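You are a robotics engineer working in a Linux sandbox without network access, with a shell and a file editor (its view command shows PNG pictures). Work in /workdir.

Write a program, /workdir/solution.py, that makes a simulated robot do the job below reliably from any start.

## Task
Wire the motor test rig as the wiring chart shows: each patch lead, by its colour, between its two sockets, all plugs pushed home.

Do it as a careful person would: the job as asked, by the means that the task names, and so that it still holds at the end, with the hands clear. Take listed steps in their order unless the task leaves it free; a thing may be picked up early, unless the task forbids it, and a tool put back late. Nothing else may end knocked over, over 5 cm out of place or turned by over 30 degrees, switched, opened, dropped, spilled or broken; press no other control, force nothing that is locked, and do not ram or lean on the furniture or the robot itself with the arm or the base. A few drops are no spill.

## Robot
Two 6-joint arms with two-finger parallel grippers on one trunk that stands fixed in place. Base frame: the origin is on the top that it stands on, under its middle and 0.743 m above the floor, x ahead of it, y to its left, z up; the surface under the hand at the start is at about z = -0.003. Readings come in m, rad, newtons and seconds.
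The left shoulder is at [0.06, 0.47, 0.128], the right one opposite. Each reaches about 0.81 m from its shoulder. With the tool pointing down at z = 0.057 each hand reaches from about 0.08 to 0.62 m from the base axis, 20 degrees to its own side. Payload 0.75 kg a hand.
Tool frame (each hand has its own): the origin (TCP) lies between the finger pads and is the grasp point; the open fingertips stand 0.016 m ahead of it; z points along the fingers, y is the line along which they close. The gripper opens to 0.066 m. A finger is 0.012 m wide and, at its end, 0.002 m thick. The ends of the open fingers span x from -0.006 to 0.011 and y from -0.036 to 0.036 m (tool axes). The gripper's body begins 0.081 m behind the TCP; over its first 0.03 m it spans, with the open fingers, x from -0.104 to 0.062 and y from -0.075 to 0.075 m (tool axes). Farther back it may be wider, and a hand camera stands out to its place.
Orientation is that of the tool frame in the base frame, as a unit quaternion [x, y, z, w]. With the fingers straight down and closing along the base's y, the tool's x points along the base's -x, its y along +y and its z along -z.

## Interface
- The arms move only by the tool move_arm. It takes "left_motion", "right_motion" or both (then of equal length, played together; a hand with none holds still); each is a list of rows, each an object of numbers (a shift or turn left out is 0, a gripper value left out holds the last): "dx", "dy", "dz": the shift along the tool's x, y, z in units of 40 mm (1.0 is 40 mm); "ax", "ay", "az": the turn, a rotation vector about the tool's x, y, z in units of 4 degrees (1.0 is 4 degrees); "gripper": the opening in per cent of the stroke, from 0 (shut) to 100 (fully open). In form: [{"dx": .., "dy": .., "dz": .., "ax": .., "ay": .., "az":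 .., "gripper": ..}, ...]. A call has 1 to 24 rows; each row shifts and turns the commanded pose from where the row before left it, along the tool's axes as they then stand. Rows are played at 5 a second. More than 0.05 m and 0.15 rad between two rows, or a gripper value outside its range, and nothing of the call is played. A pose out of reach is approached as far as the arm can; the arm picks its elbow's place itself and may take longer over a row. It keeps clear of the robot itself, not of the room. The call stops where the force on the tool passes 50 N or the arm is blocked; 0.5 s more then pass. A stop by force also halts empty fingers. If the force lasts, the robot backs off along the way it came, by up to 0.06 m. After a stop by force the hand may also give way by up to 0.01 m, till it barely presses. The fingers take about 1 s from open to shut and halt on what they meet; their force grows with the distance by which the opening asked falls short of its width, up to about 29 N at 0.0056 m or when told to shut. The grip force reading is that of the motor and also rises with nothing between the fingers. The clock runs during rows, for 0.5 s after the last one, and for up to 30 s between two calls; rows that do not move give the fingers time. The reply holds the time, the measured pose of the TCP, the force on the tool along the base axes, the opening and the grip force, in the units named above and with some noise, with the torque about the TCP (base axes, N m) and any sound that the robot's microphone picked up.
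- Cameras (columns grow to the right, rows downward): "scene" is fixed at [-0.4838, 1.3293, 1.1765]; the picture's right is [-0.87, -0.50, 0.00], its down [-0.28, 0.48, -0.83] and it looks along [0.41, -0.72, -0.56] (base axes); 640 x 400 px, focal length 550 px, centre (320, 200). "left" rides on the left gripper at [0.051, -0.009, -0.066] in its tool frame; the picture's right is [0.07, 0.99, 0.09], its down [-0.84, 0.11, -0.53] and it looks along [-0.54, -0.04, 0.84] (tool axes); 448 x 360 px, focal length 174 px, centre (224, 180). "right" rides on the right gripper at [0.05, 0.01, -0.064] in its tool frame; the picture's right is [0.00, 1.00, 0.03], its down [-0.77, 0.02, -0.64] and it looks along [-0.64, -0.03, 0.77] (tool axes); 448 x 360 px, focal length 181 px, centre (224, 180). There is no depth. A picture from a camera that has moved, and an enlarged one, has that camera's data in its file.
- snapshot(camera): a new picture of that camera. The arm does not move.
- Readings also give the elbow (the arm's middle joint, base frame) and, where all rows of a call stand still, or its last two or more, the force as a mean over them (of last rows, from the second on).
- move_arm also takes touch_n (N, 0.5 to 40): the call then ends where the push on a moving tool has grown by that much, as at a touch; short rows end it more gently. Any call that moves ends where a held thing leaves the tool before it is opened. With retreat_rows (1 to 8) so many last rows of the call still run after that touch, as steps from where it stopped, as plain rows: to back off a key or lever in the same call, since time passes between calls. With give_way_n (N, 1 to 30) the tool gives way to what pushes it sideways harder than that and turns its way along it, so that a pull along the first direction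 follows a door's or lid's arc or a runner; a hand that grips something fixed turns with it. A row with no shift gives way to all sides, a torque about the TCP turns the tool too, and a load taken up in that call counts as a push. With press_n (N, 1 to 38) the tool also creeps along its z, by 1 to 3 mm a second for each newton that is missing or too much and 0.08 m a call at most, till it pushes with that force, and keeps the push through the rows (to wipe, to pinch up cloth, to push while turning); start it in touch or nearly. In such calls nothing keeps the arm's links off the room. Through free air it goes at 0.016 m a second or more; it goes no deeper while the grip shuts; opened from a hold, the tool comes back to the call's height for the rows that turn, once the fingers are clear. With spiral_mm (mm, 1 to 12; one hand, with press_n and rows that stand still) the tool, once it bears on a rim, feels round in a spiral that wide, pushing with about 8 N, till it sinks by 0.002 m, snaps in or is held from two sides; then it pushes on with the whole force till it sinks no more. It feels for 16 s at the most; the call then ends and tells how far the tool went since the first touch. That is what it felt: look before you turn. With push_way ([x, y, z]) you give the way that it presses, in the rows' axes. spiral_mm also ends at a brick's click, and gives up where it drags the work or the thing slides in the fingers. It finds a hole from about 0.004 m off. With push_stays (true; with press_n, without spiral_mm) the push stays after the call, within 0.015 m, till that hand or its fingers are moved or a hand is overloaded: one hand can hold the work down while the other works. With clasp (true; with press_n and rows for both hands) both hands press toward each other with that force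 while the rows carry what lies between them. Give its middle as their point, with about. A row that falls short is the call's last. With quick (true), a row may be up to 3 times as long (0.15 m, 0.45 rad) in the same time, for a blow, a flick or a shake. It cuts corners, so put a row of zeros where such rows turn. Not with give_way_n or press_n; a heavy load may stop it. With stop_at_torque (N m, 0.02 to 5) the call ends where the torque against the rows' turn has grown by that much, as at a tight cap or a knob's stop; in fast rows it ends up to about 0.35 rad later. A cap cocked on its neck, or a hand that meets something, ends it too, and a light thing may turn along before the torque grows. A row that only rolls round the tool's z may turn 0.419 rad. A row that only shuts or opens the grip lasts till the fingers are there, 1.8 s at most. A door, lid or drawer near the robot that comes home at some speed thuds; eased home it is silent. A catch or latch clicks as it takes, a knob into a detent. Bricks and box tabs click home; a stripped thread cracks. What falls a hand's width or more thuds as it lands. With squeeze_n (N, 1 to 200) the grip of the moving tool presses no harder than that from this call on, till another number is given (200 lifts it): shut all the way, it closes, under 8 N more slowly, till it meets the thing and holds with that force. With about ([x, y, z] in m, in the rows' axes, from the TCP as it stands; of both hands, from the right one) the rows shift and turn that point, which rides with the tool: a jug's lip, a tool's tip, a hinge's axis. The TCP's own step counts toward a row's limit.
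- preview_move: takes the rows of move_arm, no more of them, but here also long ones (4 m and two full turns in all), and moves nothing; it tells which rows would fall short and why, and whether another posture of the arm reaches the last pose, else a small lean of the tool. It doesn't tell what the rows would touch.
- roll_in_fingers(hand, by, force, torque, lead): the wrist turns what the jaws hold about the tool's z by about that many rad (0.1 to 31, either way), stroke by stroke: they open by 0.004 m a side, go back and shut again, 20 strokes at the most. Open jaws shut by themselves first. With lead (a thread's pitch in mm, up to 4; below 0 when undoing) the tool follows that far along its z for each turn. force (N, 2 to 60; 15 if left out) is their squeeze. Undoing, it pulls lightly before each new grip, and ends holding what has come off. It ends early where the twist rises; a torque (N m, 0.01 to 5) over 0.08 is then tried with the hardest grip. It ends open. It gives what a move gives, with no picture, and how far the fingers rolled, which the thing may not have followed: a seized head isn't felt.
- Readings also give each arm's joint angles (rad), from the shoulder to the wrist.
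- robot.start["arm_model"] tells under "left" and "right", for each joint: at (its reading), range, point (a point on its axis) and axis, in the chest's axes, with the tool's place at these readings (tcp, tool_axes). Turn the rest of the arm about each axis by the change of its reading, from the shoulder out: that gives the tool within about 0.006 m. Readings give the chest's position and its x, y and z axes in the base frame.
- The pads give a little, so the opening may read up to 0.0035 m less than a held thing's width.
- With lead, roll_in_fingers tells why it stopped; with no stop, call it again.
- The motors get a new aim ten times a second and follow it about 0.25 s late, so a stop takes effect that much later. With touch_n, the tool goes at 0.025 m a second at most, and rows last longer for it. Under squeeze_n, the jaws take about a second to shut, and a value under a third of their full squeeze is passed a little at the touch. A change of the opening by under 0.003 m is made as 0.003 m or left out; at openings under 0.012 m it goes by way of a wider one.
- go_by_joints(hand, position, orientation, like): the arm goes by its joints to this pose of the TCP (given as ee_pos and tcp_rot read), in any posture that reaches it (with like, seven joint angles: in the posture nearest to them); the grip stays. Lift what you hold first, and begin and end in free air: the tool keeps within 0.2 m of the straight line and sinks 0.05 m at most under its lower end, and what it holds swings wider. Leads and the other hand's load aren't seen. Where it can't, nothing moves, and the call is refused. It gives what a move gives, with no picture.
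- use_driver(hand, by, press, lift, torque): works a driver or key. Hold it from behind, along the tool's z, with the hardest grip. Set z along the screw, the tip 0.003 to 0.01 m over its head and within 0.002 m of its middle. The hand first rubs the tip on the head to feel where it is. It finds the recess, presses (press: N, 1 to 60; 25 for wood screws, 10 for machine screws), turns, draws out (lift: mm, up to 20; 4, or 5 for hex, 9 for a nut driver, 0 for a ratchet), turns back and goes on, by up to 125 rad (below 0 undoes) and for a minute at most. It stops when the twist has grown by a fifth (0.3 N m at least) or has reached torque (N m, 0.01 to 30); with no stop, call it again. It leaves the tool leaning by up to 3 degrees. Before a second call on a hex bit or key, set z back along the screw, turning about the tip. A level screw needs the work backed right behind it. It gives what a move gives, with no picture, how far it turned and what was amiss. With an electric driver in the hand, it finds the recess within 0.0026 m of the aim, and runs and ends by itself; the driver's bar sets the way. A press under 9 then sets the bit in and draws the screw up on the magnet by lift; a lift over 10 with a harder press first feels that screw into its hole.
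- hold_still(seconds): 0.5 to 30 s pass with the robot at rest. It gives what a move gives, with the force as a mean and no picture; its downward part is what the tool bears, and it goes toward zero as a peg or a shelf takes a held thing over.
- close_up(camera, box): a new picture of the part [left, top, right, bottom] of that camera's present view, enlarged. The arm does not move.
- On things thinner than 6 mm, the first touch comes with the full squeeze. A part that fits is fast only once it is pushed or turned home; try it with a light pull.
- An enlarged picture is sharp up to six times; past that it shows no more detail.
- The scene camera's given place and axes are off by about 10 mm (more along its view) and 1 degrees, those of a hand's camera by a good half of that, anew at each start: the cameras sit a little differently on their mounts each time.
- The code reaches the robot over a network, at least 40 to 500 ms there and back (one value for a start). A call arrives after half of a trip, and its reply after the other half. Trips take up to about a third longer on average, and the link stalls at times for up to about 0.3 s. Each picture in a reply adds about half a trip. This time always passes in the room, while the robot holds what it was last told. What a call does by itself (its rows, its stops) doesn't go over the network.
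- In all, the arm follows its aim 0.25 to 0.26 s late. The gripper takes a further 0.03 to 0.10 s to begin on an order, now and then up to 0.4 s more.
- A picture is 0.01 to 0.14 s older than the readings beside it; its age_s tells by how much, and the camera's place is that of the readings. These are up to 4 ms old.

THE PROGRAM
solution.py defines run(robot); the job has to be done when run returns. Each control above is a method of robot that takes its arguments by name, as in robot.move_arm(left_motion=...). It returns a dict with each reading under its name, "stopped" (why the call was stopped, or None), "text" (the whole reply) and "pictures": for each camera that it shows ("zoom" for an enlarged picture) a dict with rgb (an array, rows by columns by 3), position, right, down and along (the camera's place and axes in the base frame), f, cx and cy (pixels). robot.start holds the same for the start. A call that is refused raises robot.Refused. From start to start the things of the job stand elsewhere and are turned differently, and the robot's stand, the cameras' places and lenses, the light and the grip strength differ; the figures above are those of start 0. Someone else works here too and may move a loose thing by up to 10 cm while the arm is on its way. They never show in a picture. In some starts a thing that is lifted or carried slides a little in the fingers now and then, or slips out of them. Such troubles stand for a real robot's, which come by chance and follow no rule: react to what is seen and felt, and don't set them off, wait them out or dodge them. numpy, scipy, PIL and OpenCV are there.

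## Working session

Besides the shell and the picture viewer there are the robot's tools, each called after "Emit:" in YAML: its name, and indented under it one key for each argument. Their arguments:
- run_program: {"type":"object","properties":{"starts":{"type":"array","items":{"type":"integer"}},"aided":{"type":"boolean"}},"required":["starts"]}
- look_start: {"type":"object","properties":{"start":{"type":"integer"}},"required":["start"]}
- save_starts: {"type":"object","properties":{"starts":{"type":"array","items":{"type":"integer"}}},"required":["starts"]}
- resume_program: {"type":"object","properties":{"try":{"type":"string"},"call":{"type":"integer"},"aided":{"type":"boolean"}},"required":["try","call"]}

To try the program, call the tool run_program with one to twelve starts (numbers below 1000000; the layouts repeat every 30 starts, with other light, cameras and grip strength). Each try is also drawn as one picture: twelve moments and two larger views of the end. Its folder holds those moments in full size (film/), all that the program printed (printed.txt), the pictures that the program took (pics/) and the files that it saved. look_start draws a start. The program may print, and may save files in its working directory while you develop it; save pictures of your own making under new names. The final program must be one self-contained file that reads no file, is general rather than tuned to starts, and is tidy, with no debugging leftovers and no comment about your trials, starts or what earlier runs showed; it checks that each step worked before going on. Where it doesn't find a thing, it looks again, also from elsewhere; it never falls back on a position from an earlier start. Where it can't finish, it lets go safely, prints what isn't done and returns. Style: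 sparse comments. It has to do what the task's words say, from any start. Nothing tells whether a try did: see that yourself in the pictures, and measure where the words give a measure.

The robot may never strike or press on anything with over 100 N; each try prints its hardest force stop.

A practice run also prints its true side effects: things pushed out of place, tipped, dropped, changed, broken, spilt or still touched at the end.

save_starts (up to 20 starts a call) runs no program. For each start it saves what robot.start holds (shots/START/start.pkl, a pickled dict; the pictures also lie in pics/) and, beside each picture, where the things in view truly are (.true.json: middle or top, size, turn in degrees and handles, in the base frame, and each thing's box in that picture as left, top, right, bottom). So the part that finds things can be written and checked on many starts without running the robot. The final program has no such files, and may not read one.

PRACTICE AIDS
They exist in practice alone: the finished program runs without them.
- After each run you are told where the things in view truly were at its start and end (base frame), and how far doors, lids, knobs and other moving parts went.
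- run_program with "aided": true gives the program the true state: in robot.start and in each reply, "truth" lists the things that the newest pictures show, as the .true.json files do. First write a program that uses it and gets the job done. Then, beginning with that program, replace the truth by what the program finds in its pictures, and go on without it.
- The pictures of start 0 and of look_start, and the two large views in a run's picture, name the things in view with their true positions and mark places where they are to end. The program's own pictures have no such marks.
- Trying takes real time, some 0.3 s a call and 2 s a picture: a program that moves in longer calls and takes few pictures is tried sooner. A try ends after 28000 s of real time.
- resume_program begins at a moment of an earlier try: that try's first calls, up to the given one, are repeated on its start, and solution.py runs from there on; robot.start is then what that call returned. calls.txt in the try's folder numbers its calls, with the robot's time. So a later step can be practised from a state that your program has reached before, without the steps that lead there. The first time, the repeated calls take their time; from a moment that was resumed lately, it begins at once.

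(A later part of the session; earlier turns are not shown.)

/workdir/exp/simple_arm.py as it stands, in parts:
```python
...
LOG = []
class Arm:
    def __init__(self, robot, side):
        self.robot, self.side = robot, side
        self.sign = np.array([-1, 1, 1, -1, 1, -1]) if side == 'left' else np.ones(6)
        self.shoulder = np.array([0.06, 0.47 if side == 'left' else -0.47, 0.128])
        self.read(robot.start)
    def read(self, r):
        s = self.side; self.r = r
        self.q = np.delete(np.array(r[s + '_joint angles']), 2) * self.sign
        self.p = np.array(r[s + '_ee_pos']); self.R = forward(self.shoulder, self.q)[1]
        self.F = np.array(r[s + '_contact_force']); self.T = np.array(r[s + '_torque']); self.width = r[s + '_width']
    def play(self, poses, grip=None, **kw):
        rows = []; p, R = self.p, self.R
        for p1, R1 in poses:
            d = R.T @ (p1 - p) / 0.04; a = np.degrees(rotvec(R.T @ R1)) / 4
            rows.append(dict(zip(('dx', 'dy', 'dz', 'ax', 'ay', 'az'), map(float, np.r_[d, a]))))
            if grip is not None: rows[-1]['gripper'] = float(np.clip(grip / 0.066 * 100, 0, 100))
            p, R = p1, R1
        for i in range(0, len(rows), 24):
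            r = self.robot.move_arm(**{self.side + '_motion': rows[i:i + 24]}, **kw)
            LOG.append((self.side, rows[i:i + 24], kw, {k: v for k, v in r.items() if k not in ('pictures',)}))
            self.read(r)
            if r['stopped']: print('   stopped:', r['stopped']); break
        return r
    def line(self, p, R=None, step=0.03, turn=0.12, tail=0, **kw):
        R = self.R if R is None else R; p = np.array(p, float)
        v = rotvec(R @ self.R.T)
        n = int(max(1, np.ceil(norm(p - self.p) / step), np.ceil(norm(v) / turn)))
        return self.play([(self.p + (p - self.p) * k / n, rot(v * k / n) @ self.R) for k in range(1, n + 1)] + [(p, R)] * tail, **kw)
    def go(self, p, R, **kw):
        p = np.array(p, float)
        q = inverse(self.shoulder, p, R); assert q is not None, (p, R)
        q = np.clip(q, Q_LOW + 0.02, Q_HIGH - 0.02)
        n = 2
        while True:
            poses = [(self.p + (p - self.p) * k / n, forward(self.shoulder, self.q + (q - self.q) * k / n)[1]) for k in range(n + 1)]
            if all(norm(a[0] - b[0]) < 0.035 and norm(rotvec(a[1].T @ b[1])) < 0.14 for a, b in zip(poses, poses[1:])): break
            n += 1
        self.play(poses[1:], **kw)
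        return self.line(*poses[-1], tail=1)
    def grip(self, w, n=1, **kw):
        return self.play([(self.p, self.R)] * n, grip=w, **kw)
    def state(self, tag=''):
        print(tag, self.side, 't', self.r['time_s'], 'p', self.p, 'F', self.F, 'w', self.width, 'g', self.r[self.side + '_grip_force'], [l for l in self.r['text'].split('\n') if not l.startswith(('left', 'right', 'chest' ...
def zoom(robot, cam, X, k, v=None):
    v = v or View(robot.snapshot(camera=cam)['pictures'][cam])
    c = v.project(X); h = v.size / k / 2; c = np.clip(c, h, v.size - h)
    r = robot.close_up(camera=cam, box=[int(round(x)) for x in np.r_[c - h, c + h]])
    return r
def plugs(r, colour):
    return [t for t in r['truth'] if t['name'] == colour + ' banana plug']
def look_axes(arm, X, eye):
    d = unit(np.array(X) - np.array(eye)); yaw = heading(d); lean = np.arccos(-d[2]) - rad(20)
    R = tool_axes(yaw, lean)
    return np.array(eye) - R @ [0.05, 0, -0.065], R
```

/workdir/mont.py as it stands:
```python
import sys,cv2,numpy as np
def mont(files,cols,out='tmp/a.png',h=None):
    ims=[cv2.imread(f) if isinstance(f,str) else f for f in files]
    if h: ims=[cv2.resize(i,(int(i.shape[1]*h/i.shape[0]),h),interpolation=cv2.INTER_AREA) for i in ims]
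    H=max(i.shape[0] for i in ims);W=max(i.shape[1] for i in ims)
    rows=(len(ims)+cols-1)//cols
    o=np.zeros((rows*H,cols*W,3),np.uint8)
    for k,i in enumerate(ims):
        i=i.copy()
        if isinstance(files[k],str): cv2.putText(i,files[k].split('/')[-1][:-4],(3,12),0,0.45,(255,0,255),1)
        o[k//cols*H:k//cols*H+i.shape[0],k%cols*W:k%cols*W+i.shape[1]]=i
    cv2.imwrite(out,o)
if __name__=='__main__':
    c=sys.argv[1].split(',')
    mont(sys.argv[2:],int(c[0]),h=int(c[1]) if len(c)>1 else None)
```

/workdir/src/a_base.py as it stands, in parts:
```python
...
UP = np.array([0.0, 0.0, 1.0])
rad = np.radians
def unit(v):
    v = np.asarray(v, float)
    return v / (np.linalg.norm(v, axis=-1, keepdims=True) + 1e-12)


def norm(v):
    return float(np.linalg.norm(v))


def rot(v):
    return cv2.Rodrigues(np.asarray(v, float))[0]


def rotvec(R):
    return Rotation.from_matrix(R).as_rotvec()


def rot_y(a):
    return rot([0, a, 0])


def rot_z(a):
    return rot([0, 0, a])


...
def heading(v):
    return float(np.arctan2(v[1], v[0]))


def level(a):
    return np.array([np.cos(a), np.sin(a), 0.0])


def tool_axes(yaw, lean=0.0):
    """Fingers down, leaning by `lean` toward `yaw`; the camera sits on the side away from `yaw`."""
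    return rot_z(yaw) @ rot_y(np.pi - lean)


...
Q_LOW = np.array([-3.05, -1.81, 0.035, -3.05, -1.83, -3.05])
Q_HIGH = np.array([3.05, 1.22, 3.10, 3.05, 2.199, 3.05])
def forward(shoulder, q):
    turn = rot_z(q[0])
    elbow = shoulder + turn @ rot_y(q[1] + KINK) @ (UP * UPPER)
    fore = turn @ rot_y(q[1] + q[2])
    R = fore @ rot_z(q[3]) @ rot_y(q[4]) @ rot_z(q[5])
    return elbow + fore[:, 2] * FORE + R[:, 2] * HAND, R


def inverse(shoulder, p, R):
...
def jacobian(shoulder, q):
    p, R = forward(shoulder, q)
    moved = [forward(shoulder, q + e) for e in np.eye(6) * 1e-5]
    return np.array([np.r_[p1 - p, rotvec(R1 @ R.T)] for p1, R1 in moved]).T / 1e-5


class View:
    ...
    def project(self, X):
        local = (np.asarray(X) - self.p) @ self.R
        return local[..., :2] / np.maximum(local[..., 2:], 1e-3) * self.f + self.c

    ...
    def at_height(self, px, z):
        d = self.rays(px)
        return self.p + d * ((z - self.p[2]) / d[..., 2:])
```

View /workdir/tmp/a.png

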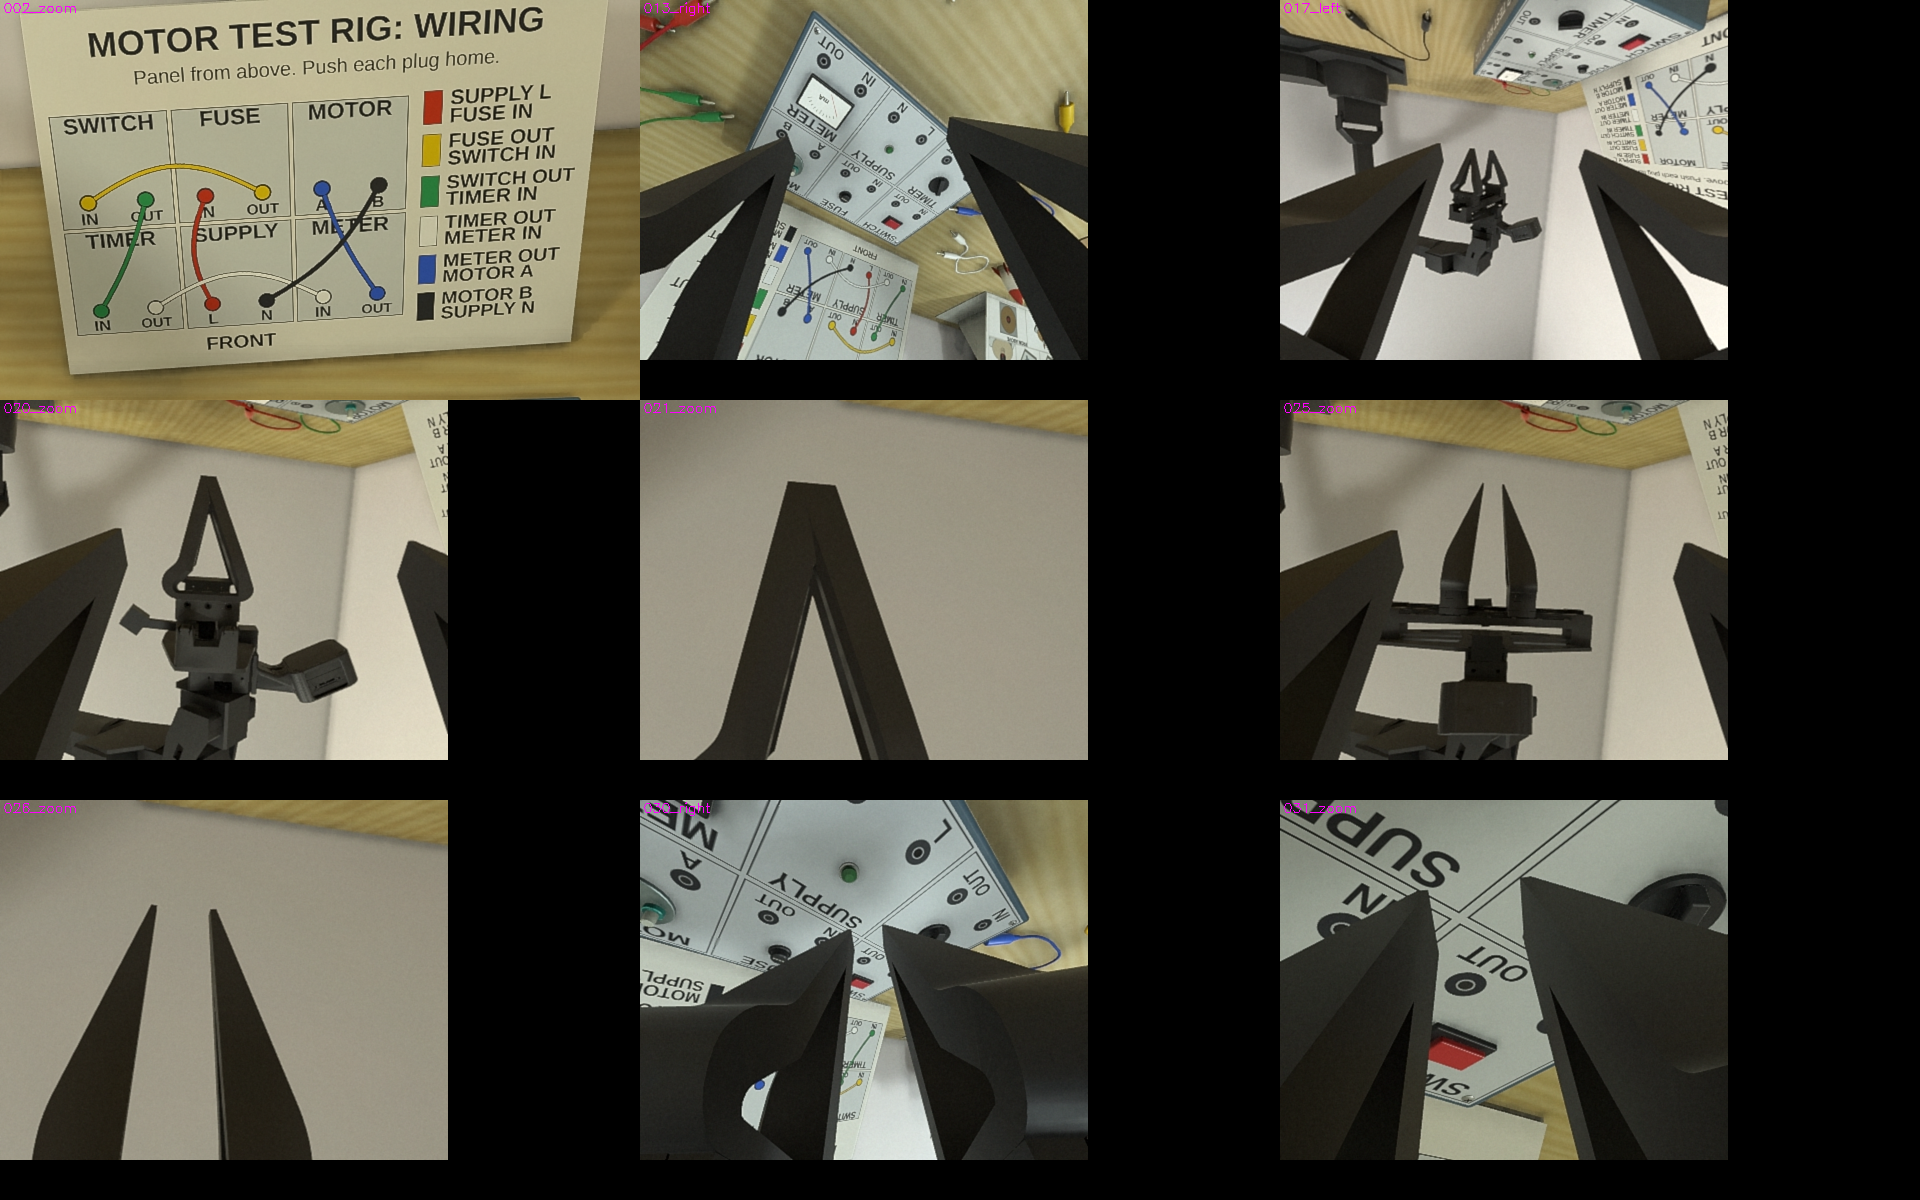

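```bash
cd /workdir && cat > tmp/id.py <<'EOF'
exec(open('src/a_base.py').read())
import pickle
np.set_printoptions(precision=2,suppress=True,linewidth=200)
L=pickle.load(open('runs/005_start11/log.pkl','rb'))
sh=np.array([.06,-.47,.128])
def st(r):
    q=np.delete(r['right_joint angles'],2);R=forward(sh,q)[1]
    q=inverse(sh,np.array(r['right_ee_pos']),R)
    return q,jacobian(sh,q).T@np.r_[r['right_contact_force'],r['right_torque']]
q,t=st(L[0][3]); p,R=forward(sh,q)
D=[]
for s,rows,kw,r in L[1:]:
    q0=inverse(sh,p,R)
    for w in rows:
        p=p+R@np.array([w['dx'],w['dy'],w['dz']])*.04; R=R@rot(rad(4)*np.array([w['ax'],w['ay'],w['az']]))
    qc=inverse(sh,p,R)
    q1,t1=st(r)
    D.append(np.r_[(qc-q0)*1e3,(q1-q)*1e3,(qc-q1)*1e3,t1,len(rows)]); q=q1
D=np.array(D)
for d in D[:22]: print(int(d[24]),'cmd',d[0:3].round(1),'mv',d[6:9].round(1),'err',d[12:18].round(1),'tau',d[18:24])
for j in range(6):
    A=np.c_[D[:,18+j],np.ones(len(D))];c=np.linalg.lstsq(A,D[:,12+j],rcond=None)[0]
    print(j,c,'res',np.std(A@c-D[:,12+j]),'err rng',np.percentile(D[:,12+j],[2,10,90,98]),'tau',np.percentile(D[:,18+j],[2,10,90,98]))
print(jacobian(sh,q))
EOF
python3 tmp/id.py
```

```text
3 cmd [ 12.9 -30.7  70.2] mv [ 13.5 -20.3  56.5] err [ -0.6 -10.4  13.7  -4.1  -8.3   8.4] tau [-0.52 -0.09 -2.85 -0.21 -1.54 -0.06]
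4 cmd [-21.5  -0.4 -25.8] mv [-9.1 -1.8 -8.4] err [-12.9  -9.   -3.7  12.1  -0.9 -14.1] tau [ 0.53  2.63  2.31  0.07  0.56 -0.01]
3 cmd [ 10.6  38.3 -66.7] mv [  0.1  23.9 -71.6] err [-2.4  5.5  1.2 -0.9 -3.8 -0.4] tau [-0.49  0.16  2.35 -0.14  1.39 -0.05]
3 cmd [ -5.6 -10.5  29.8] mv [ 1.   0.4 16.6] err [-9.  -5.4 14.3  4.7 -4.5 -7.7] tau [ 0.02 -0.63 -2.46  0.04 -1.27  0.04]
1 cmd [-22.7  35.9  -8.3] mv [-19.9  21.1   0.7] err [-11.8   9.4   5.3   8.4  -7.6 -11.5] tau [ 0.32 -0.66  0.84  0.05  0.82  0.  ]
3 cmd [ 12.2 -19.8   2.1] mv [ 5.6 -0.6  3.3] err [-5.2 -9.8  4.1  3.5 -0.2 -2.2] tau [-0.18  1.08  0.42 -0.1  -0.15 -0.06]
1 cmd [-16.  -36.7  19.5] mv [ -7.1 -34.1   9. ] err [-14.1 -12.5  14.6   7.   -0.2  -7.7] tau [ 0.3   0.36 -2.67 -0.01 -1.83 -0.1 ]
9 cmd [27.6 18.1 -2.1] mv [15.2  0.3  3.8] err [-1.7  5.3  8.7  1.5 -2.  -3.8] tau [-0.32 -0.58 -0.06 -0.03  0.06  0.06]
8 cmd [-38.9 -13.   28. ] mv [-32.3  -1.3  27.9] err [-8.3 -6.3  8.8 -3.7  4.4  4.6] tau [ 0.13 -0.36 -2.18  0.06 -1.11  0.  ]
5 cmd [ 23.5  12.7 -28.3] mv [ 18.2   0.9 -16.8] err [-3.   5.4 -2.7 -1.8 -0.5 -2.1] tau [-0.35  0.69  2.95 -0.12  1.49  0.01]
6 cmd [ 15.6  15.2 -11.5] mv [ 14.5  13.6 -12.7] err [-1.8  7.1 -1.5 -3.9  4.3  3.7] tau [-0.34  0.6   3.17 -0.12  1.72 -0.04]
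3 cmd [-18.8  -1.  -37.2] mv [-10.    1.5 -37.2] err [-10.7   4.5  -1.6  -7.4   7.3  -0.8] tau [0.08 0.06 2.49 0.21 1.44 0.17]
1 cmd [ 0.9 11.6 36. ] mv [-1.6  7.7 23.5] err [-8.2  8.4 10.9 -3.2  2.9  2.1] tau [-0.05 -1.27 -1.26  0.06 -0.37  0.06]
3 cmd [  4.1 -19.9  36.3] mv [ 0.  -1.4 39.8] err [ -4.1 -10.    7.4  -4.6   4.4   9.7] tau [-0.34 -0.   -3.14 -0.07 -1.76 -0.01]
1 cmd [  4.2 -18.8 -14.8] mv [  2.6 -22.2  -1.6] err [-2.6 -6.6 -5.8  7.8  2.6 -7.5] tau [ 0.05  1.32 -0.32  0.04 -0.5   0.06]
5 cmd [  9.3  17.1 -39.9] mv [  3.5   2.6 -42.1] err [  3.2   7.9  -3.7 -11.    0.5  15.7] tau [-0.39  0.95  3.27 -0.13  1.62 -0.02]
7 cmd [ 9.7  8.8 18.7] mv [11.7  6.2  9.9] err [ 1.2 10.4  5.1 -3.6  5.8  9.4] tau [-0.13 -1.62 -1.44 -0.03 -0.28 -0.01]
3 cmd [ 0.5 -3.8  6.7] mv [ 0.7  0.3 -0.1] err [ 1.1  6.3 11.9 -1.4 -1.9 -1.8] tau [-0.01 -1.63 -1.42  0.14 -0.34  0.15]
3 cmd [-6.9  3.5  4.3] mv [ 0.9 -0.1  9. ] err [-6.6  9.9  7.2  2.4  4.7  3.3] tau [-0.3  -0.58 -0.45 -0.29 -0.16 -0.17]
3 cmd [-10.2   4.6  -5.8] mv [-7.5  4.3  1.1] err [-9.3 10.2  0.4 -0.   7.3  0.5] tau [ 0.47 -0.43  0.68  0.08  0.58 -0.  ]
3 cmd [  3.9  27.6 -29.7] mv [ -0.2  25.9 -20.3] err [-5.2 11.9 -8.9 -3.   8.1  2.9] tau [-0.12  0.23  2.58 -0.03  1.43 -0.03]
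8 cmd [-31.    9.1 -47.4] mv [-26.7  10.1 -48.6] err [-9.5 11.  -7.7  1.4  5.5 -9.6] tau [0.61 0.8  3.14 0.14 1.63 0.02]
0 [-8.18 -5.49] res 3.142963169239547 err rng [-12.65 -11.11   0.62   1.55] tau [-0.59 -0.49  0.53  0.78]
1 [-4.21  0.74] res 7.707252367984614 err rng [-14.21 -11.88   9.91  11.35] tau [-1.62 -1.26  2.08  2.59]
2 [-2.72  3.29] res 4.278484998157393 err rng [-8.87 -6.43 12.78 16.26] tau [-3.19 -2.68  2.97  3.2 ]
3 [10.71  0.61] res 5.023113462564309 err rng [-11.01  -4.7    7.24  10.26] tau [-0.21 -0.16  0.16  0.28]
4 [0.07 0.73] res 4.808904670173848 err rng [-8.79 -6.31  6.77  8.35] tau [-1.86 -1.67  1.6   1.78]
5 [-39.83  -0.57] res 6.5840955698893024 err rng [-13.98 -10.06   8.56  14.43] tau [-0.17 -0.07  0.07  0.15]
[[-0.37 -0.01 -0.18 -0.1  -0.11  0.  ]
 [ 0.27 -0.01 -0.24  0.08 -0.14  0.  ]
 [ 0.   -0.46 -0.36  0.   -0.09  0.  ]
 [ 0.   -0.8  -0.8   0.55 -0.79  0.25]
 [-0.    0.6   0.6   0.73  0.61  0.35]
 [ 1.   -0.   -0.   -0.42  0.02 -0.9 ]]
```

```bash
cd /workdir && python3 - <<'EOF'
s=open('exp/simple_arm.py').read()
s=s.replace("        self.read(robot.start)\n","        self.read(robot.start); self.cp, self.cR = self.p, self.R\n")
s=s.replace("rows = []; p, R = self.p, self.R","rows = []; p, R = self.cp, self.cR")
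s=s.replace("""            if r['stopped']: print('   stopped:', r['stopped']); break
""","""            self.cp, self.cR = p, R
            if r['stopped']: print('   stopped:', r['stopped']); self.cp, self.cR = self.p, self.R; break
""")
s=s.replace("""        R = self.R if R is None else R; p = np.array(p, float)
        v = rotvec(R @ self.R.T)
        n = int(max(1, np.ceil(norm(p - self.p) / step), np.ceil(norm(v) / turn)))
        return self.play([(self.p + (p - self.p) * k / n, rot(v * k / n) @ self.R)""","""        R = self.cR if R is None else R; p = np.array(p, float)
        v = rotvec(R @ self.cR.T)
        n = int(max(1, np.ceil(norm(p - self.cp) / step), np.ceil(norm(v) / turn)))
        return self.play([(self.cp + (p - self.cp) * k / n, rot(v * k / n) @ self.cR)""")
s=s.replace("""        self.play(poses[1:], **kw)
        return self.line(*poses[-1], tail=1)""","""        return self.play(poses[1:]+poses[-1:], **kw)""").replace("< 0.14 for","< 0.12 for")
s=s.replace("self.play([(self.p, self.R)] * n","self.play([(self.cp, self.cR)] * n")
open('exp/simple_arm.py','w').write(s)
EOF
cat > exp/tail.py <<'EOF'
_run=run
def run(robot):
    try: _run(robot)
    except Exception:
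        import traceback; print(traceback.format_exc())
    finally:
        pickle.dump(LOG, open('log.pkl', 'wb')); print('\n'*2500)
EOF
cat > exp/e2.py <<'EOF'
def run(robot):
    A, B = Arm(robot, 'left'), Arm(robot, 'right')
    c = np.array([0.173, 0.047, 0.0]); h = rad(-110); d = level(h)
    B.go(*look_axes(B, [0.18, 0.03, 0.03], [0.16, -0.2, 0.09]))
    v = View(robot.snapshot(camera='right')['pictures']['right'])
    def see(tag, own=True):
        A.state(tag)
        r = zoom(robot, 'right', A.p + A.R[:, 2] * 0.02, 5, v)
        print('     ', [(t['centre'], t['yaw'], t['tilt']) for t in plugs(r, 'yellow')])
        if own: zoom(robot, 'left', A.p + A.R[:, 2] * 0.02 + A.R[:, 0] * 0.01, 2.5)
    R = tool_axes(h + np.pi, rad(-30))
    g = c - d * 0.008 - R[:, 2] * 0.012
    A.go(g + UP * 0.1, R, grip=0.028)
    A.line(g + UP * 0.025, tail=1); see('above')
    A.line(g - UP * 0.02, step=0.003, touch_n=4); see('touch')
    A.grip(0.028, 2); A.state('rest')
    A.grip(0, squeeze_n=15); see('shut')
    A.line(A.cp + UP * 0.08, step=0.01); see('lift')
    Y = rad(-20); P = np.array([0.19, 0.05, 0.065])
    A.go(P+UP*0.02, tool_axes(Y, rad(30))); A.go(P, tool_axes(Y, rad(68))); see('upright')
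EOF
cat src/a_base.py exp/simple_arm.py exp/e2.py exp/tail.py > solution.py
```

```text
(no output)
```

Emit:
run_program:
  starts: [11]
  aided: true

```text
start 11: the program ran to its end; ended at 34 s after 26 calls; force stops 0; side effects: rig yellow lead b is still touched; picture: runs/006_start11/film.png
truly, at the start (base frame, m): red patch lead middle [0.469, -0.402, -0.001]; red banana plug middle [0.416, -0.371, 0.001], turned 25.0 degrees; red banana plug middle [0.373, -0.335, 0.002], turned 54.0 degrees; yellow patch lead middle [0.189, 0.143, -0.003]; yellow banana plug middle [0.136, 0.06, 0.0], turned -22.0 degrees; yellow banana plug middle [0.173, 0.047, 0.0], turned -20.0 degrees; green patch lead middle [0.533, -0.371, -0.003]; green banana plug middle [0.467, -0.315, 0.0], turned 30.0 degrees; green banana plug middle [0.472, -0.286, 0.0], turned 43.0 degrees; white patch lead middle [0.438, 0.248, -0.003]; white banana plug middle [0.452, 0.188, 0.0], turned 25.0 degrees; white banana plug middle [0.405, 0.155, 0.0], turned -5.0 degrees; blue patch lead middle [0.289, 0.183, -0.003]; blue banana plug middle [0.308, 0.101, 0.0], turned 50.0 degrees; blue banana plug middle [0.357, 0.099, 0.0], turned 30.0 degrees; black patch lead middle [0.18, -0.291, -0.003]
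truly, at the end (base frame, m): red patch lead middle [0.469, -0.402, -0.001]; red banana plug middle [0.416, -0.371, 0.001], turned 25.0 degrees; red banana plug middle [0.373, -0.335, 0.002], turned 54.0 degrees; yellow patch lead middle [0.241, 0.086, 0.045]; yellow banana plug middle [0.141, 0.065, 0.001], turned 106.0 degrees; yellow banana plug middle [0.208, 0.058, 0.041], turned -174.0 degrees; green patch lead middle [0.533, -0.371, -0.003]; green banana plug middle [0.467, -0.315, 0.0], turned 30.0 degrees; green banana plug middle [0.472, -0.286, 0.0], turned 43.0 degrees; white patch lead middle [0.438, 0.248, -0.003]; white banana plug middle [0.452, 0.188, 0.0], turned 25.0 degrees; white banana plug middle [0.405, 0.155, 0.0], turned -5.0 degrees; blue patch lead middle [0.289, 0.183, -0.003]; blue banana plug middle [0.308, 0.101, 0.0], turned 50.0 degrees; blue banana plug middle [0.357, 0.099, 0.0], turned 30.0 degrees; black patch lead middle [0.18, -0.291, -0.003]
```

```bash
cd /workdir && D=$(ls -d runs/* | tail -1); echo $D; grep . $D/printed.txt; tail -1 $D/calls.txt; python3 mont.py 4,300 $D/pics/*zoom.png
```

```text
runs/006_start11
above left t 15.0 p [0.1818 0.0606 0.0348] F [ 0.8 -1.7  4.2] w 0.0281 g 0.1 []
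      [([0.136, 0.06, 0.0], -22.0, 90), ([0.173, 0.047, 0.0], -20.0, 90)]
   stopped: stopped in row 10 (left hand): the force on the tool changed by as much as was asked; the commanded pose now lies on the row's line, as far along as the tool got
touch left t 18.7 p [0.1806 0.0613 0.0099] F [ 1.  -2.1  1.3] w 0.0281 g 0.1 ["stopped in row 10 (left hand): the force on the tool changed by as much as was asked; the commanded pose now lies on the row's line, as far along as the tool got"]
      [([0.136, 0.06, 0.0], -22.0, 90), ([0.173, 0.047, 0.0], -20.0, 90)]
rest left t 20.6 p [0.1806 0.0616 0.01  ] F [ 2.2 -5.4 -1.5] w 0.0281 g 0.7 []
shut left t 22.5 p [0.181  0.0624 0.0103] F [ 1.3 -5.2 -0.5] w 0.0112 g 13.0 []
      [([0.136, 0.06, 0.0], -22.0, 90), ([0.179, 0.045, 0.001], -17.0, 90)]
lift left t 25.7 p [0.1809 0.0666 0.0812] F [ 0.2  1.  -5.7] w 0.0112 g 13.2 []
      [([0.131, 0.061, 0.0], 158.0, 90), ([0.176, 0.047, 0.072], -19.0, 89)]
upright left t 33.0 p [0.1946 0.0513 0.0687] F [ 0.1 -2.   2.6] w 0.0112 g 12.9 []
      [([0.141, 0.065, 0.001], 106.0, 90), ([0.208, 0.058, 0.041], -174.0, 5)]
26 33.8 s close_up
```

View /workdir/tmp/a.png

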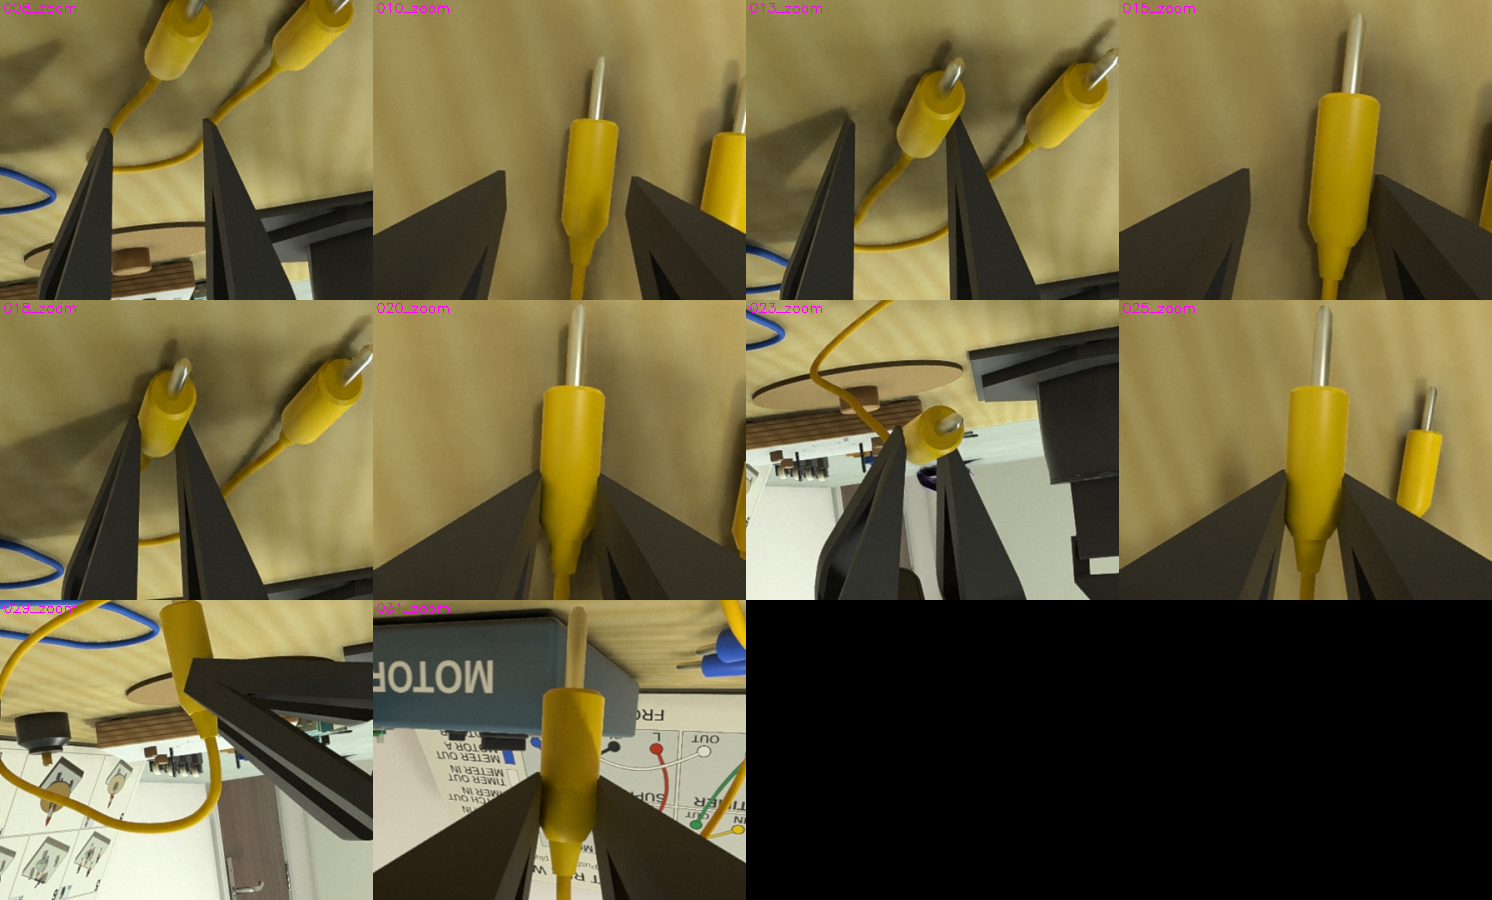

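```bash
cd /workdir && cat > exp/e3.py <<'EOF'
def run(robot):
    A, B = Arm(robot, 'left'), Arm(robot, 'right')
    v = View(robot.snapshot(camera='right')['pictures']['right'])
    def see(tag, own=False):
        A.state(tag)
        r = zoom(robot, 'right', A.p + A.R[:, 2] * 0.01, 3, v)
        print('     lean %.1f'%np.degrees(np.arccos(-A.R[2,2])), [(t['centre'], t['yaw'], t['tilt']) for t in plugs(r, 'yellow')][-1])
        if own: zoom(robot, 'left', A.p + A.R[:, 2] * 0.02 + A.R[:, 0] * 0.01, 2.5)
    Y = rad(-20); G = A.p + A.R[:, 2] * 0.012
    def pose(G, lean):
        R = tool_axes(Y, rad(lean)); return G - R[:, 2] * 0.012, R
    A.line(*pose(G, 73))
    A.grip(0, squeeze_n=4); see('light')
    A.line(A.cp - UP * 0.05, step=0.003, touch_n=2); see('touch')
    G = A.cp + A.cR[:, 2] * 0.012
    L = 0.037
    ax = lambda a: tool_axes(Y, rad(a))[:, 2]
    tip = G + L * ax(10)
    for a, lean in ((18, 69), (26, 64), (34, 58)):
        A.line(*pose(tip - L * ax(a), lean), step=0.002); see('arc')
    A.grip(0, squeeze_n=200); see('firm')
    A.line(A.cp + UP * 0.04, step=0.01)
    A.line(A.cp + UP * 0.03, tool_axes(Y, rad(25))); see('up', True)
EOF
cat src/a_base.py exp/simple_arm.py exp/e3.py exp/tail.py > solution.py
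cat > last.sh <<'EOF'
D=$(ls -d /workdir/runs/* | tail -1); echo $D; grep . $D/printed.txt | cut -c1-${W:-220}; tail -1 $D/calls.txt; [ -n "$1" ] && python3 /workdir/mont.py $1 $D/pics/*zoom.png
EOF
```

```text
(no output)
```

Emit:
resume_program:
  try: "runs/006_start11"
  call: 26
  aided: true

```text
start 11: the program ran to its end; ended at 49 s after 19 calls; force stops 0; side effects: rig yellow lead b is still touched; picture: runs/007_start11/film.png
truly, at the start (base frame, m): red patch lead middle [0.469, -0.402, -0.001]; red banana plug middle [0.416, -0.371, 0.001], turned 25.0 degrees; red banana plug middle [0.373, -0.335, 0.002], turned 54.0 degrees; yellow patch lead middle [0.189, 0.143, -0.003]; yellow banana plug middle [0.136, 0.06, 0.0], turned -22.0 degrees; yellow banana plug middle [0.173, 0.047, 0.0], turned -20.0 degrees; green patch lead middle [0.533, -0.371, -0.003]; green banana plug middle [0.467, -0.315, 0.0], turned 30.0 degrees; green banana plug middle [0.472, -0.286, 0.0], turned 43.0 degrees; white patch lead middle [0.438, 0.248, -0.003]; white banana plug middle [0.452, 0.188, 0.0], turned 25.0 degrees; white banana plug middle [0.405, 0.155, 0.0], turned -5.0 degrees; blue patch lead middle [0.289, 0.183, -0.003]; blue banana plug middle [0.308, 0.101, 0.0], turned 50.0 degrees; blue banana plug middle [0.357, 0.099, 0.0], turned 30.0 degrees; black patch lead middle [0.18, -0.291, -0.003]
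truly, at the end (base frame, m): red patch lead middle [0.469, -0.402, -0.001]; red banana plug middle [0.416, -0.371, 0.001], turned 25.0 degrees; red banana plug middle [0.373, -0.335, 0.002], turned 54.0 degrees; yellow patch lead middle [0.237, 0.071, 0.058]; yellow banana plug middle [0.141, 0.064, 0.002], turned 111.0 degrees; yellow banana plug middle [0.167, 0.064, 0.084], turned -171.0 degrees; green patch lead middle [0.533, -0.371, -0.003]; green banana plug middle [0.467, -0.315, 0.0], turned 30.0 degrees; green banana plug middle [0.472, -0.286, 0.0], turned 43.0 degrees; white patch lead middle [0.438, 0.248, -0.003]; white banana plug middle [0.452, 0.188, 0.0], turned 25.0 degrees; white banana plug middle [0.405, 0.155, 0.0], turned -5.0 degrees; blue patch lead middle [0.289, 0.183, -0.003]; blue banana plug middle [0.308, 0.101, 0.0], turned 50.0 degrees; blue banana plug middle [0.357, 0.099, 0.0], turned 30.0 degrees; black patch lead middle [0.18, -0.291, -0.003]
```

```bash
cd /workdir && sh last.sh 4,300
```

```text
/workdir/runs/007_start11
light left t 36.0 p [0.1935 0.0512 0.0671] F [ 0.5 -1.7  3.8] w 0.0112 g 12.6 []
     lean 73.1 ([0.21, 0.057, 0.04], -175.0, 11)
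   stopped: stopped in row 7 (left hand): the force on the tool changed by as much as was asked; the commanded pose now lies on the row's line, as far along as the tool got
touch left t 38.3 p [0.1932 0.052  0.0497] F [-0.6 -4.4 -5.2] w 0.0112 g 12.8 ["stopped in row 7 (left hand): the force on the tool changed by as much as was asked; the commanded pose now lies on the row's line, as far a
     lean 73.1 ([0.21, 0.059, 0.023], -175.0, 11)
arc left t 40.0 p [0.189  0.0525 0.0495] F [ 0.1 -8.1 -5.7] w 0.0112 g 12.9 []
     lean 69.1 ([0.203, 0.059, 0.022], -175.0, 7)
arc left t 41.5 p [0.1823 0.0544 0.0507] F [-0.8 -5.1 -4.3] w 0.0112 g 13.1 []
     lean 64.1 ([0.194, 0.061, 0.022], -175.0, 2)
arc left t 43.1 p [0.1829 0.0574 0.0513] F [ 1.4  1.8 -0.8] w 0.0112 g 12.5 []
     lean 58.8 ([0.192, 0.064, 0.022], -175.0, 3)
firm left t 44.9 p [0.1828 0.0576 0.0513] F [ 0.6 -0.7  0.5] w 0.0108 g 33.3 []
     lean 58.6 ([0.192, 0.064, 0.022], -175.0, 3)
up left t 48.3 p [0.177  0.0591 0.1113] F [-1.2  1.2 -5.4] w 0.0108 g 32.0 []
     lean 24.8 ([0.167, 0.064, 0.084], -171.0, 37)
45 49.1 s close_up
```

View /workdir/tmp/a.png

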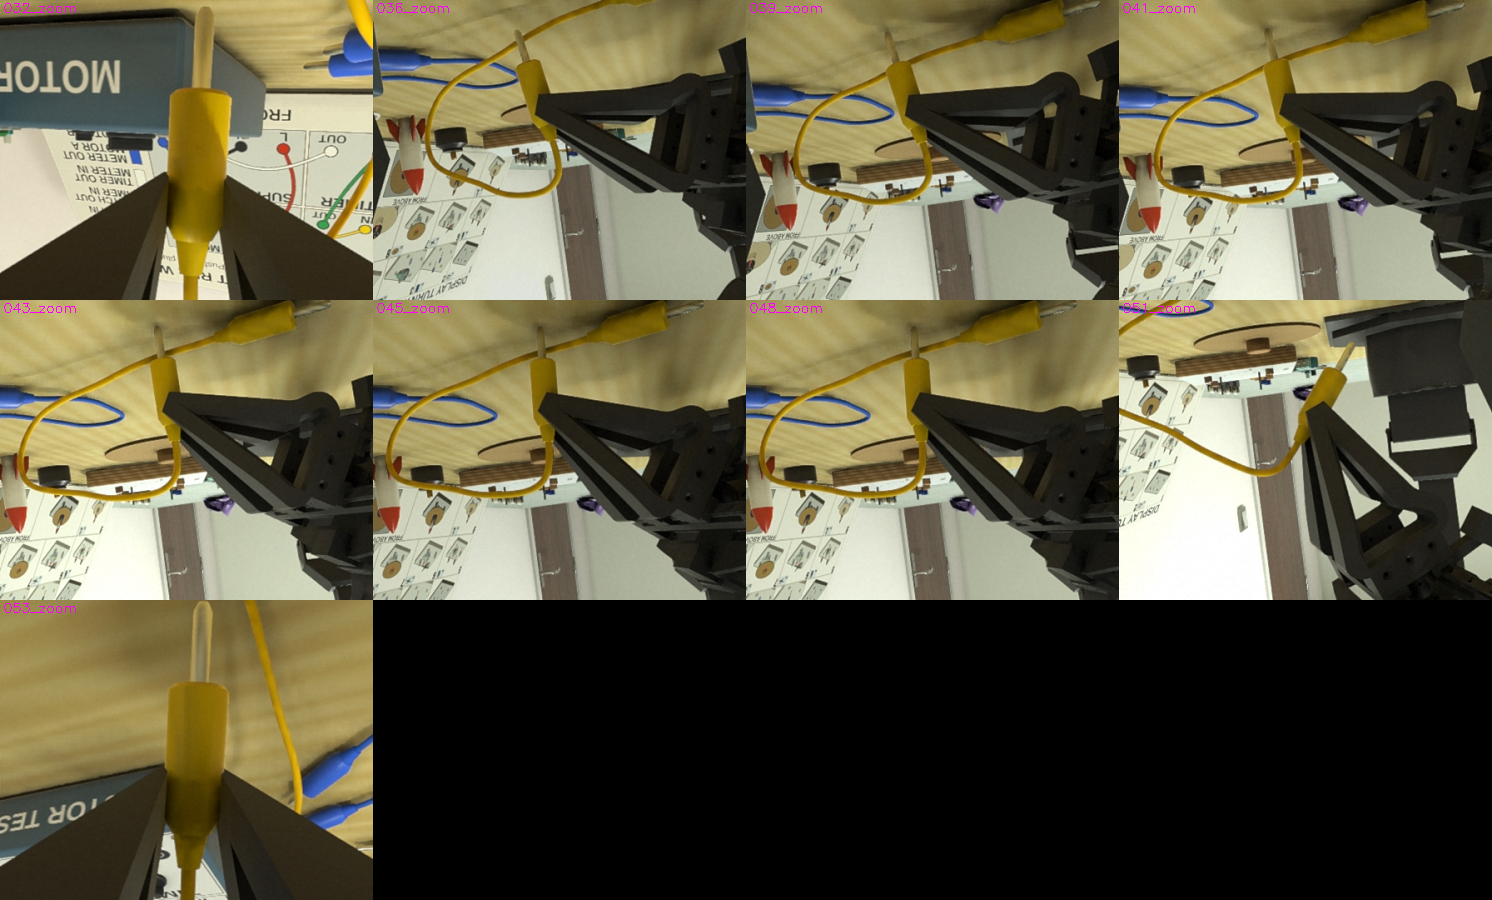

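```bash
cd /workdir && cat > dev.py <<'EOF'
import json, glob, pickle, sys, os, time
for _f in sorted(glob.glob('/workdir/src/*.py')): exec(open(_f).read())
from mont import mont
np.set_printoptions(precision=4, suppress=True, linewidth=180)
def load(path):
    path = path.rsplit('.', 1)[0] if path.endswith(('.png', '.json')) else path
    d = json.load(open(path + '.json')); d['rgb'] = cv2.imread(path + '.png')[..., ::-1]
    return View(d)
EOF
cat > tmp/p.py <<'EOF'
from dev import *
P='runs/005_start11/pics/'
v=load(P+'001_zoom')
c=v.at_height(v.size/2,0.034); print(c)
s=0.00025
gx,gy=np.meshgrid(np.arange(-620,620)*s,np.arange(-480,480)*s)
X=np.stack([c[0]-gy,c[1]-gx,0*gx+0.034],-1)
out=None
for n in ('001','003','004','005','006'):
    v=load(P+n+'_zoom'); px=v.project(X).astype(np.float32)
    im=cv2.remap(v.rgb,px,None,cv2.INTER_CUBIC); m=((px>2)&(px<v.size-3)).all(-1)
    if out is None: out=im
    out[m]=im[m]
cv2.imwrite('tmp/panel_raw.png',out[...,::-1])
EOF
PYTHONPATH=. python3 tmp/p.py
```

```text
Traceback (most recent call last):
  File "/workdir/tmp/p.py", line 1, in <module>
    from dev import *
  File "/workdir/dev.py", line 2, in <module>
    for _f in sorted(glob.glob('/workdir/src/*.py')): exec(open(_f).read())
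                                                      ~~~~^^^^^^^^^^^^^^^^^
  File "<string>", line 2, in <module>
ModuleNotFoundError: No module named 'cv2'
```

View /workdir/tmp/panel_raw.png

```text
The path /workdir/tmp/panel_raw.png does not exist. Please provide a valid path.
```

```bash
cd /workdir && cat > py <<'EOF'
#!/bin/sh
PYTHONPATH=/workdir:$PYTHONPATH exec python3 "$@"
EOF
chmod +x py; ./py tmp/p.py
```

```text
[ 0.3829 -0.0932  0.034 ]
```

View /workdir/tmp/panel_raw.png

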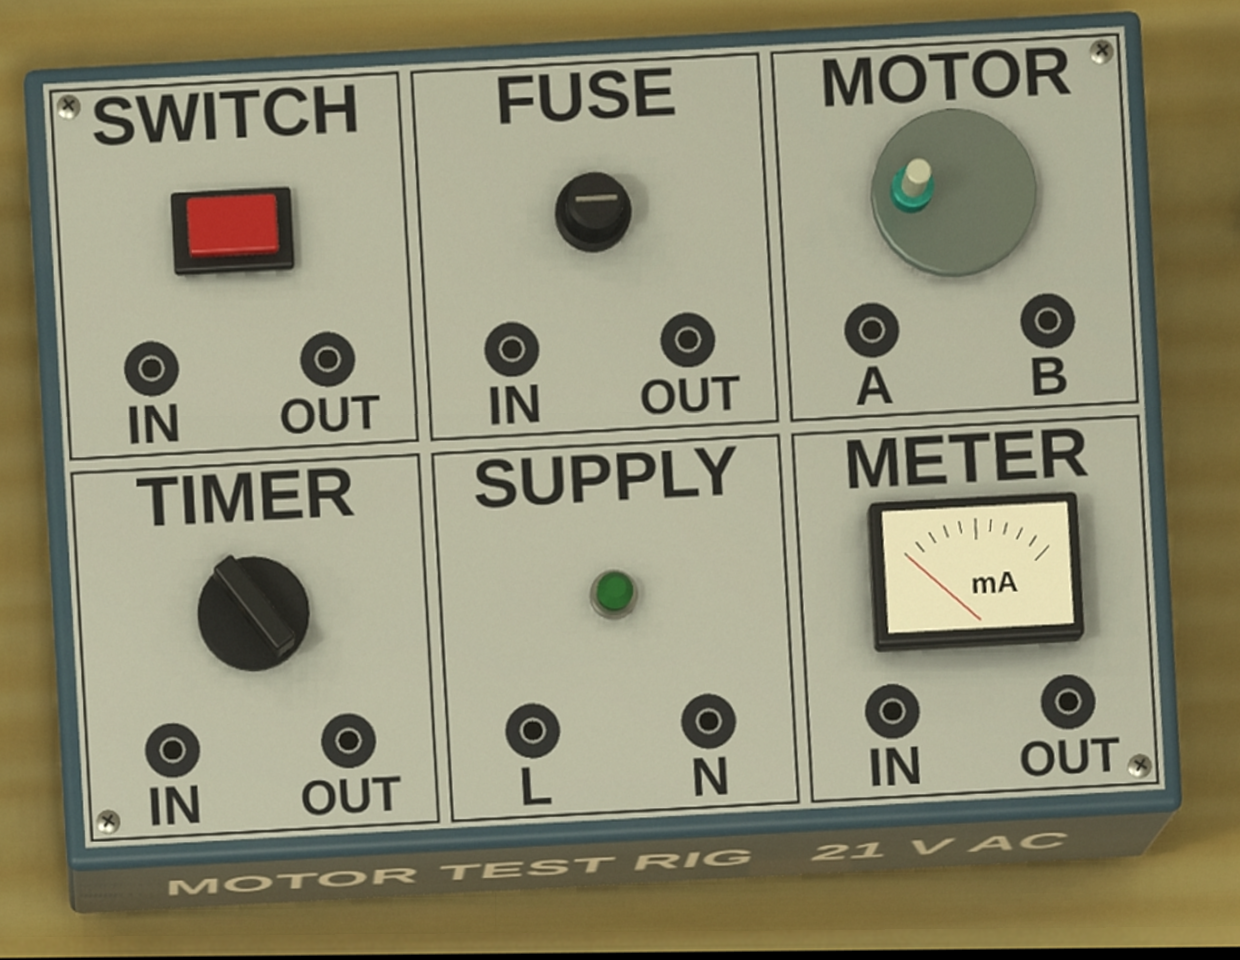

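```bash
cd /workdir && cat > exp/e4.py <<'EOF'
def run(robot):
    arms = Arm(robot, 'left'), Arm(robot, 'right')
    rng = np.random.default_rng(1)
    def park(a):
        s = np.sign(a.shoulder[1]); a.go([0.27, 0.3 * s, 0.27], tool_axes(-s * rad(40), rad(10)))
    for a in arms: park(a)
    recs = []
    for a in arms:
        s = np.sign(a.shoulder[1]); n = 0
        while n < 16:
            X = np.array([0.32, -0.06, 0.035])
            if n == 0:
                eye = np.array([0.27, -0.06+s*0.08, 0.33]); roll = s * rad(55); off = rad(5)
            else:
                eye = X + [rng.uniform(-0.16, 0.02), s * rng.uniform(0.0, 0.25), rng.uniform(0.14, 0.26)]; roll = rng.uniform(-2.6, 2.6); off = rad(5)
            d = unit(X - eye); az = heading(eye - a.shoulder)
            R0 = tool_axes(az); ax = np.cross(R0[:, 2], d)
            R = rot(unit(ax) * np.arcsin(norm(ax))) @ R0 @ rot_z(-roll) @ rot_y(off)
            p = eye - R @ [0.05, 0, -0.065]
            q = inverse(a.shoulder, p, R)
            if q is None or (q < Q_LOW + .1).any() or (q > Q_HIGH - .1).any() or q[2] < 0.45 or p[2] < 0.12 or abs(q[3])>1: 
                if n==0: n=1
                continue
            a.go(p, R); n += 1
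            r = robot.snapshot(camera=a.side)
            recs.append(dict(side=a.side, q=a.q, p=a.p, F=a.F, T=a.T, cp=a.cp, cR=a.cR, pic=r['pictures'][a.side], truth=r['truth']))
        park(a)
    pickle.dump(recs, open('recs.pkl', 'wb'))
EOF
cat src/a_base.py exp/simple_arm.py exp/e4.py exp/tail.py > solution.py
```

```text
(no output)
```

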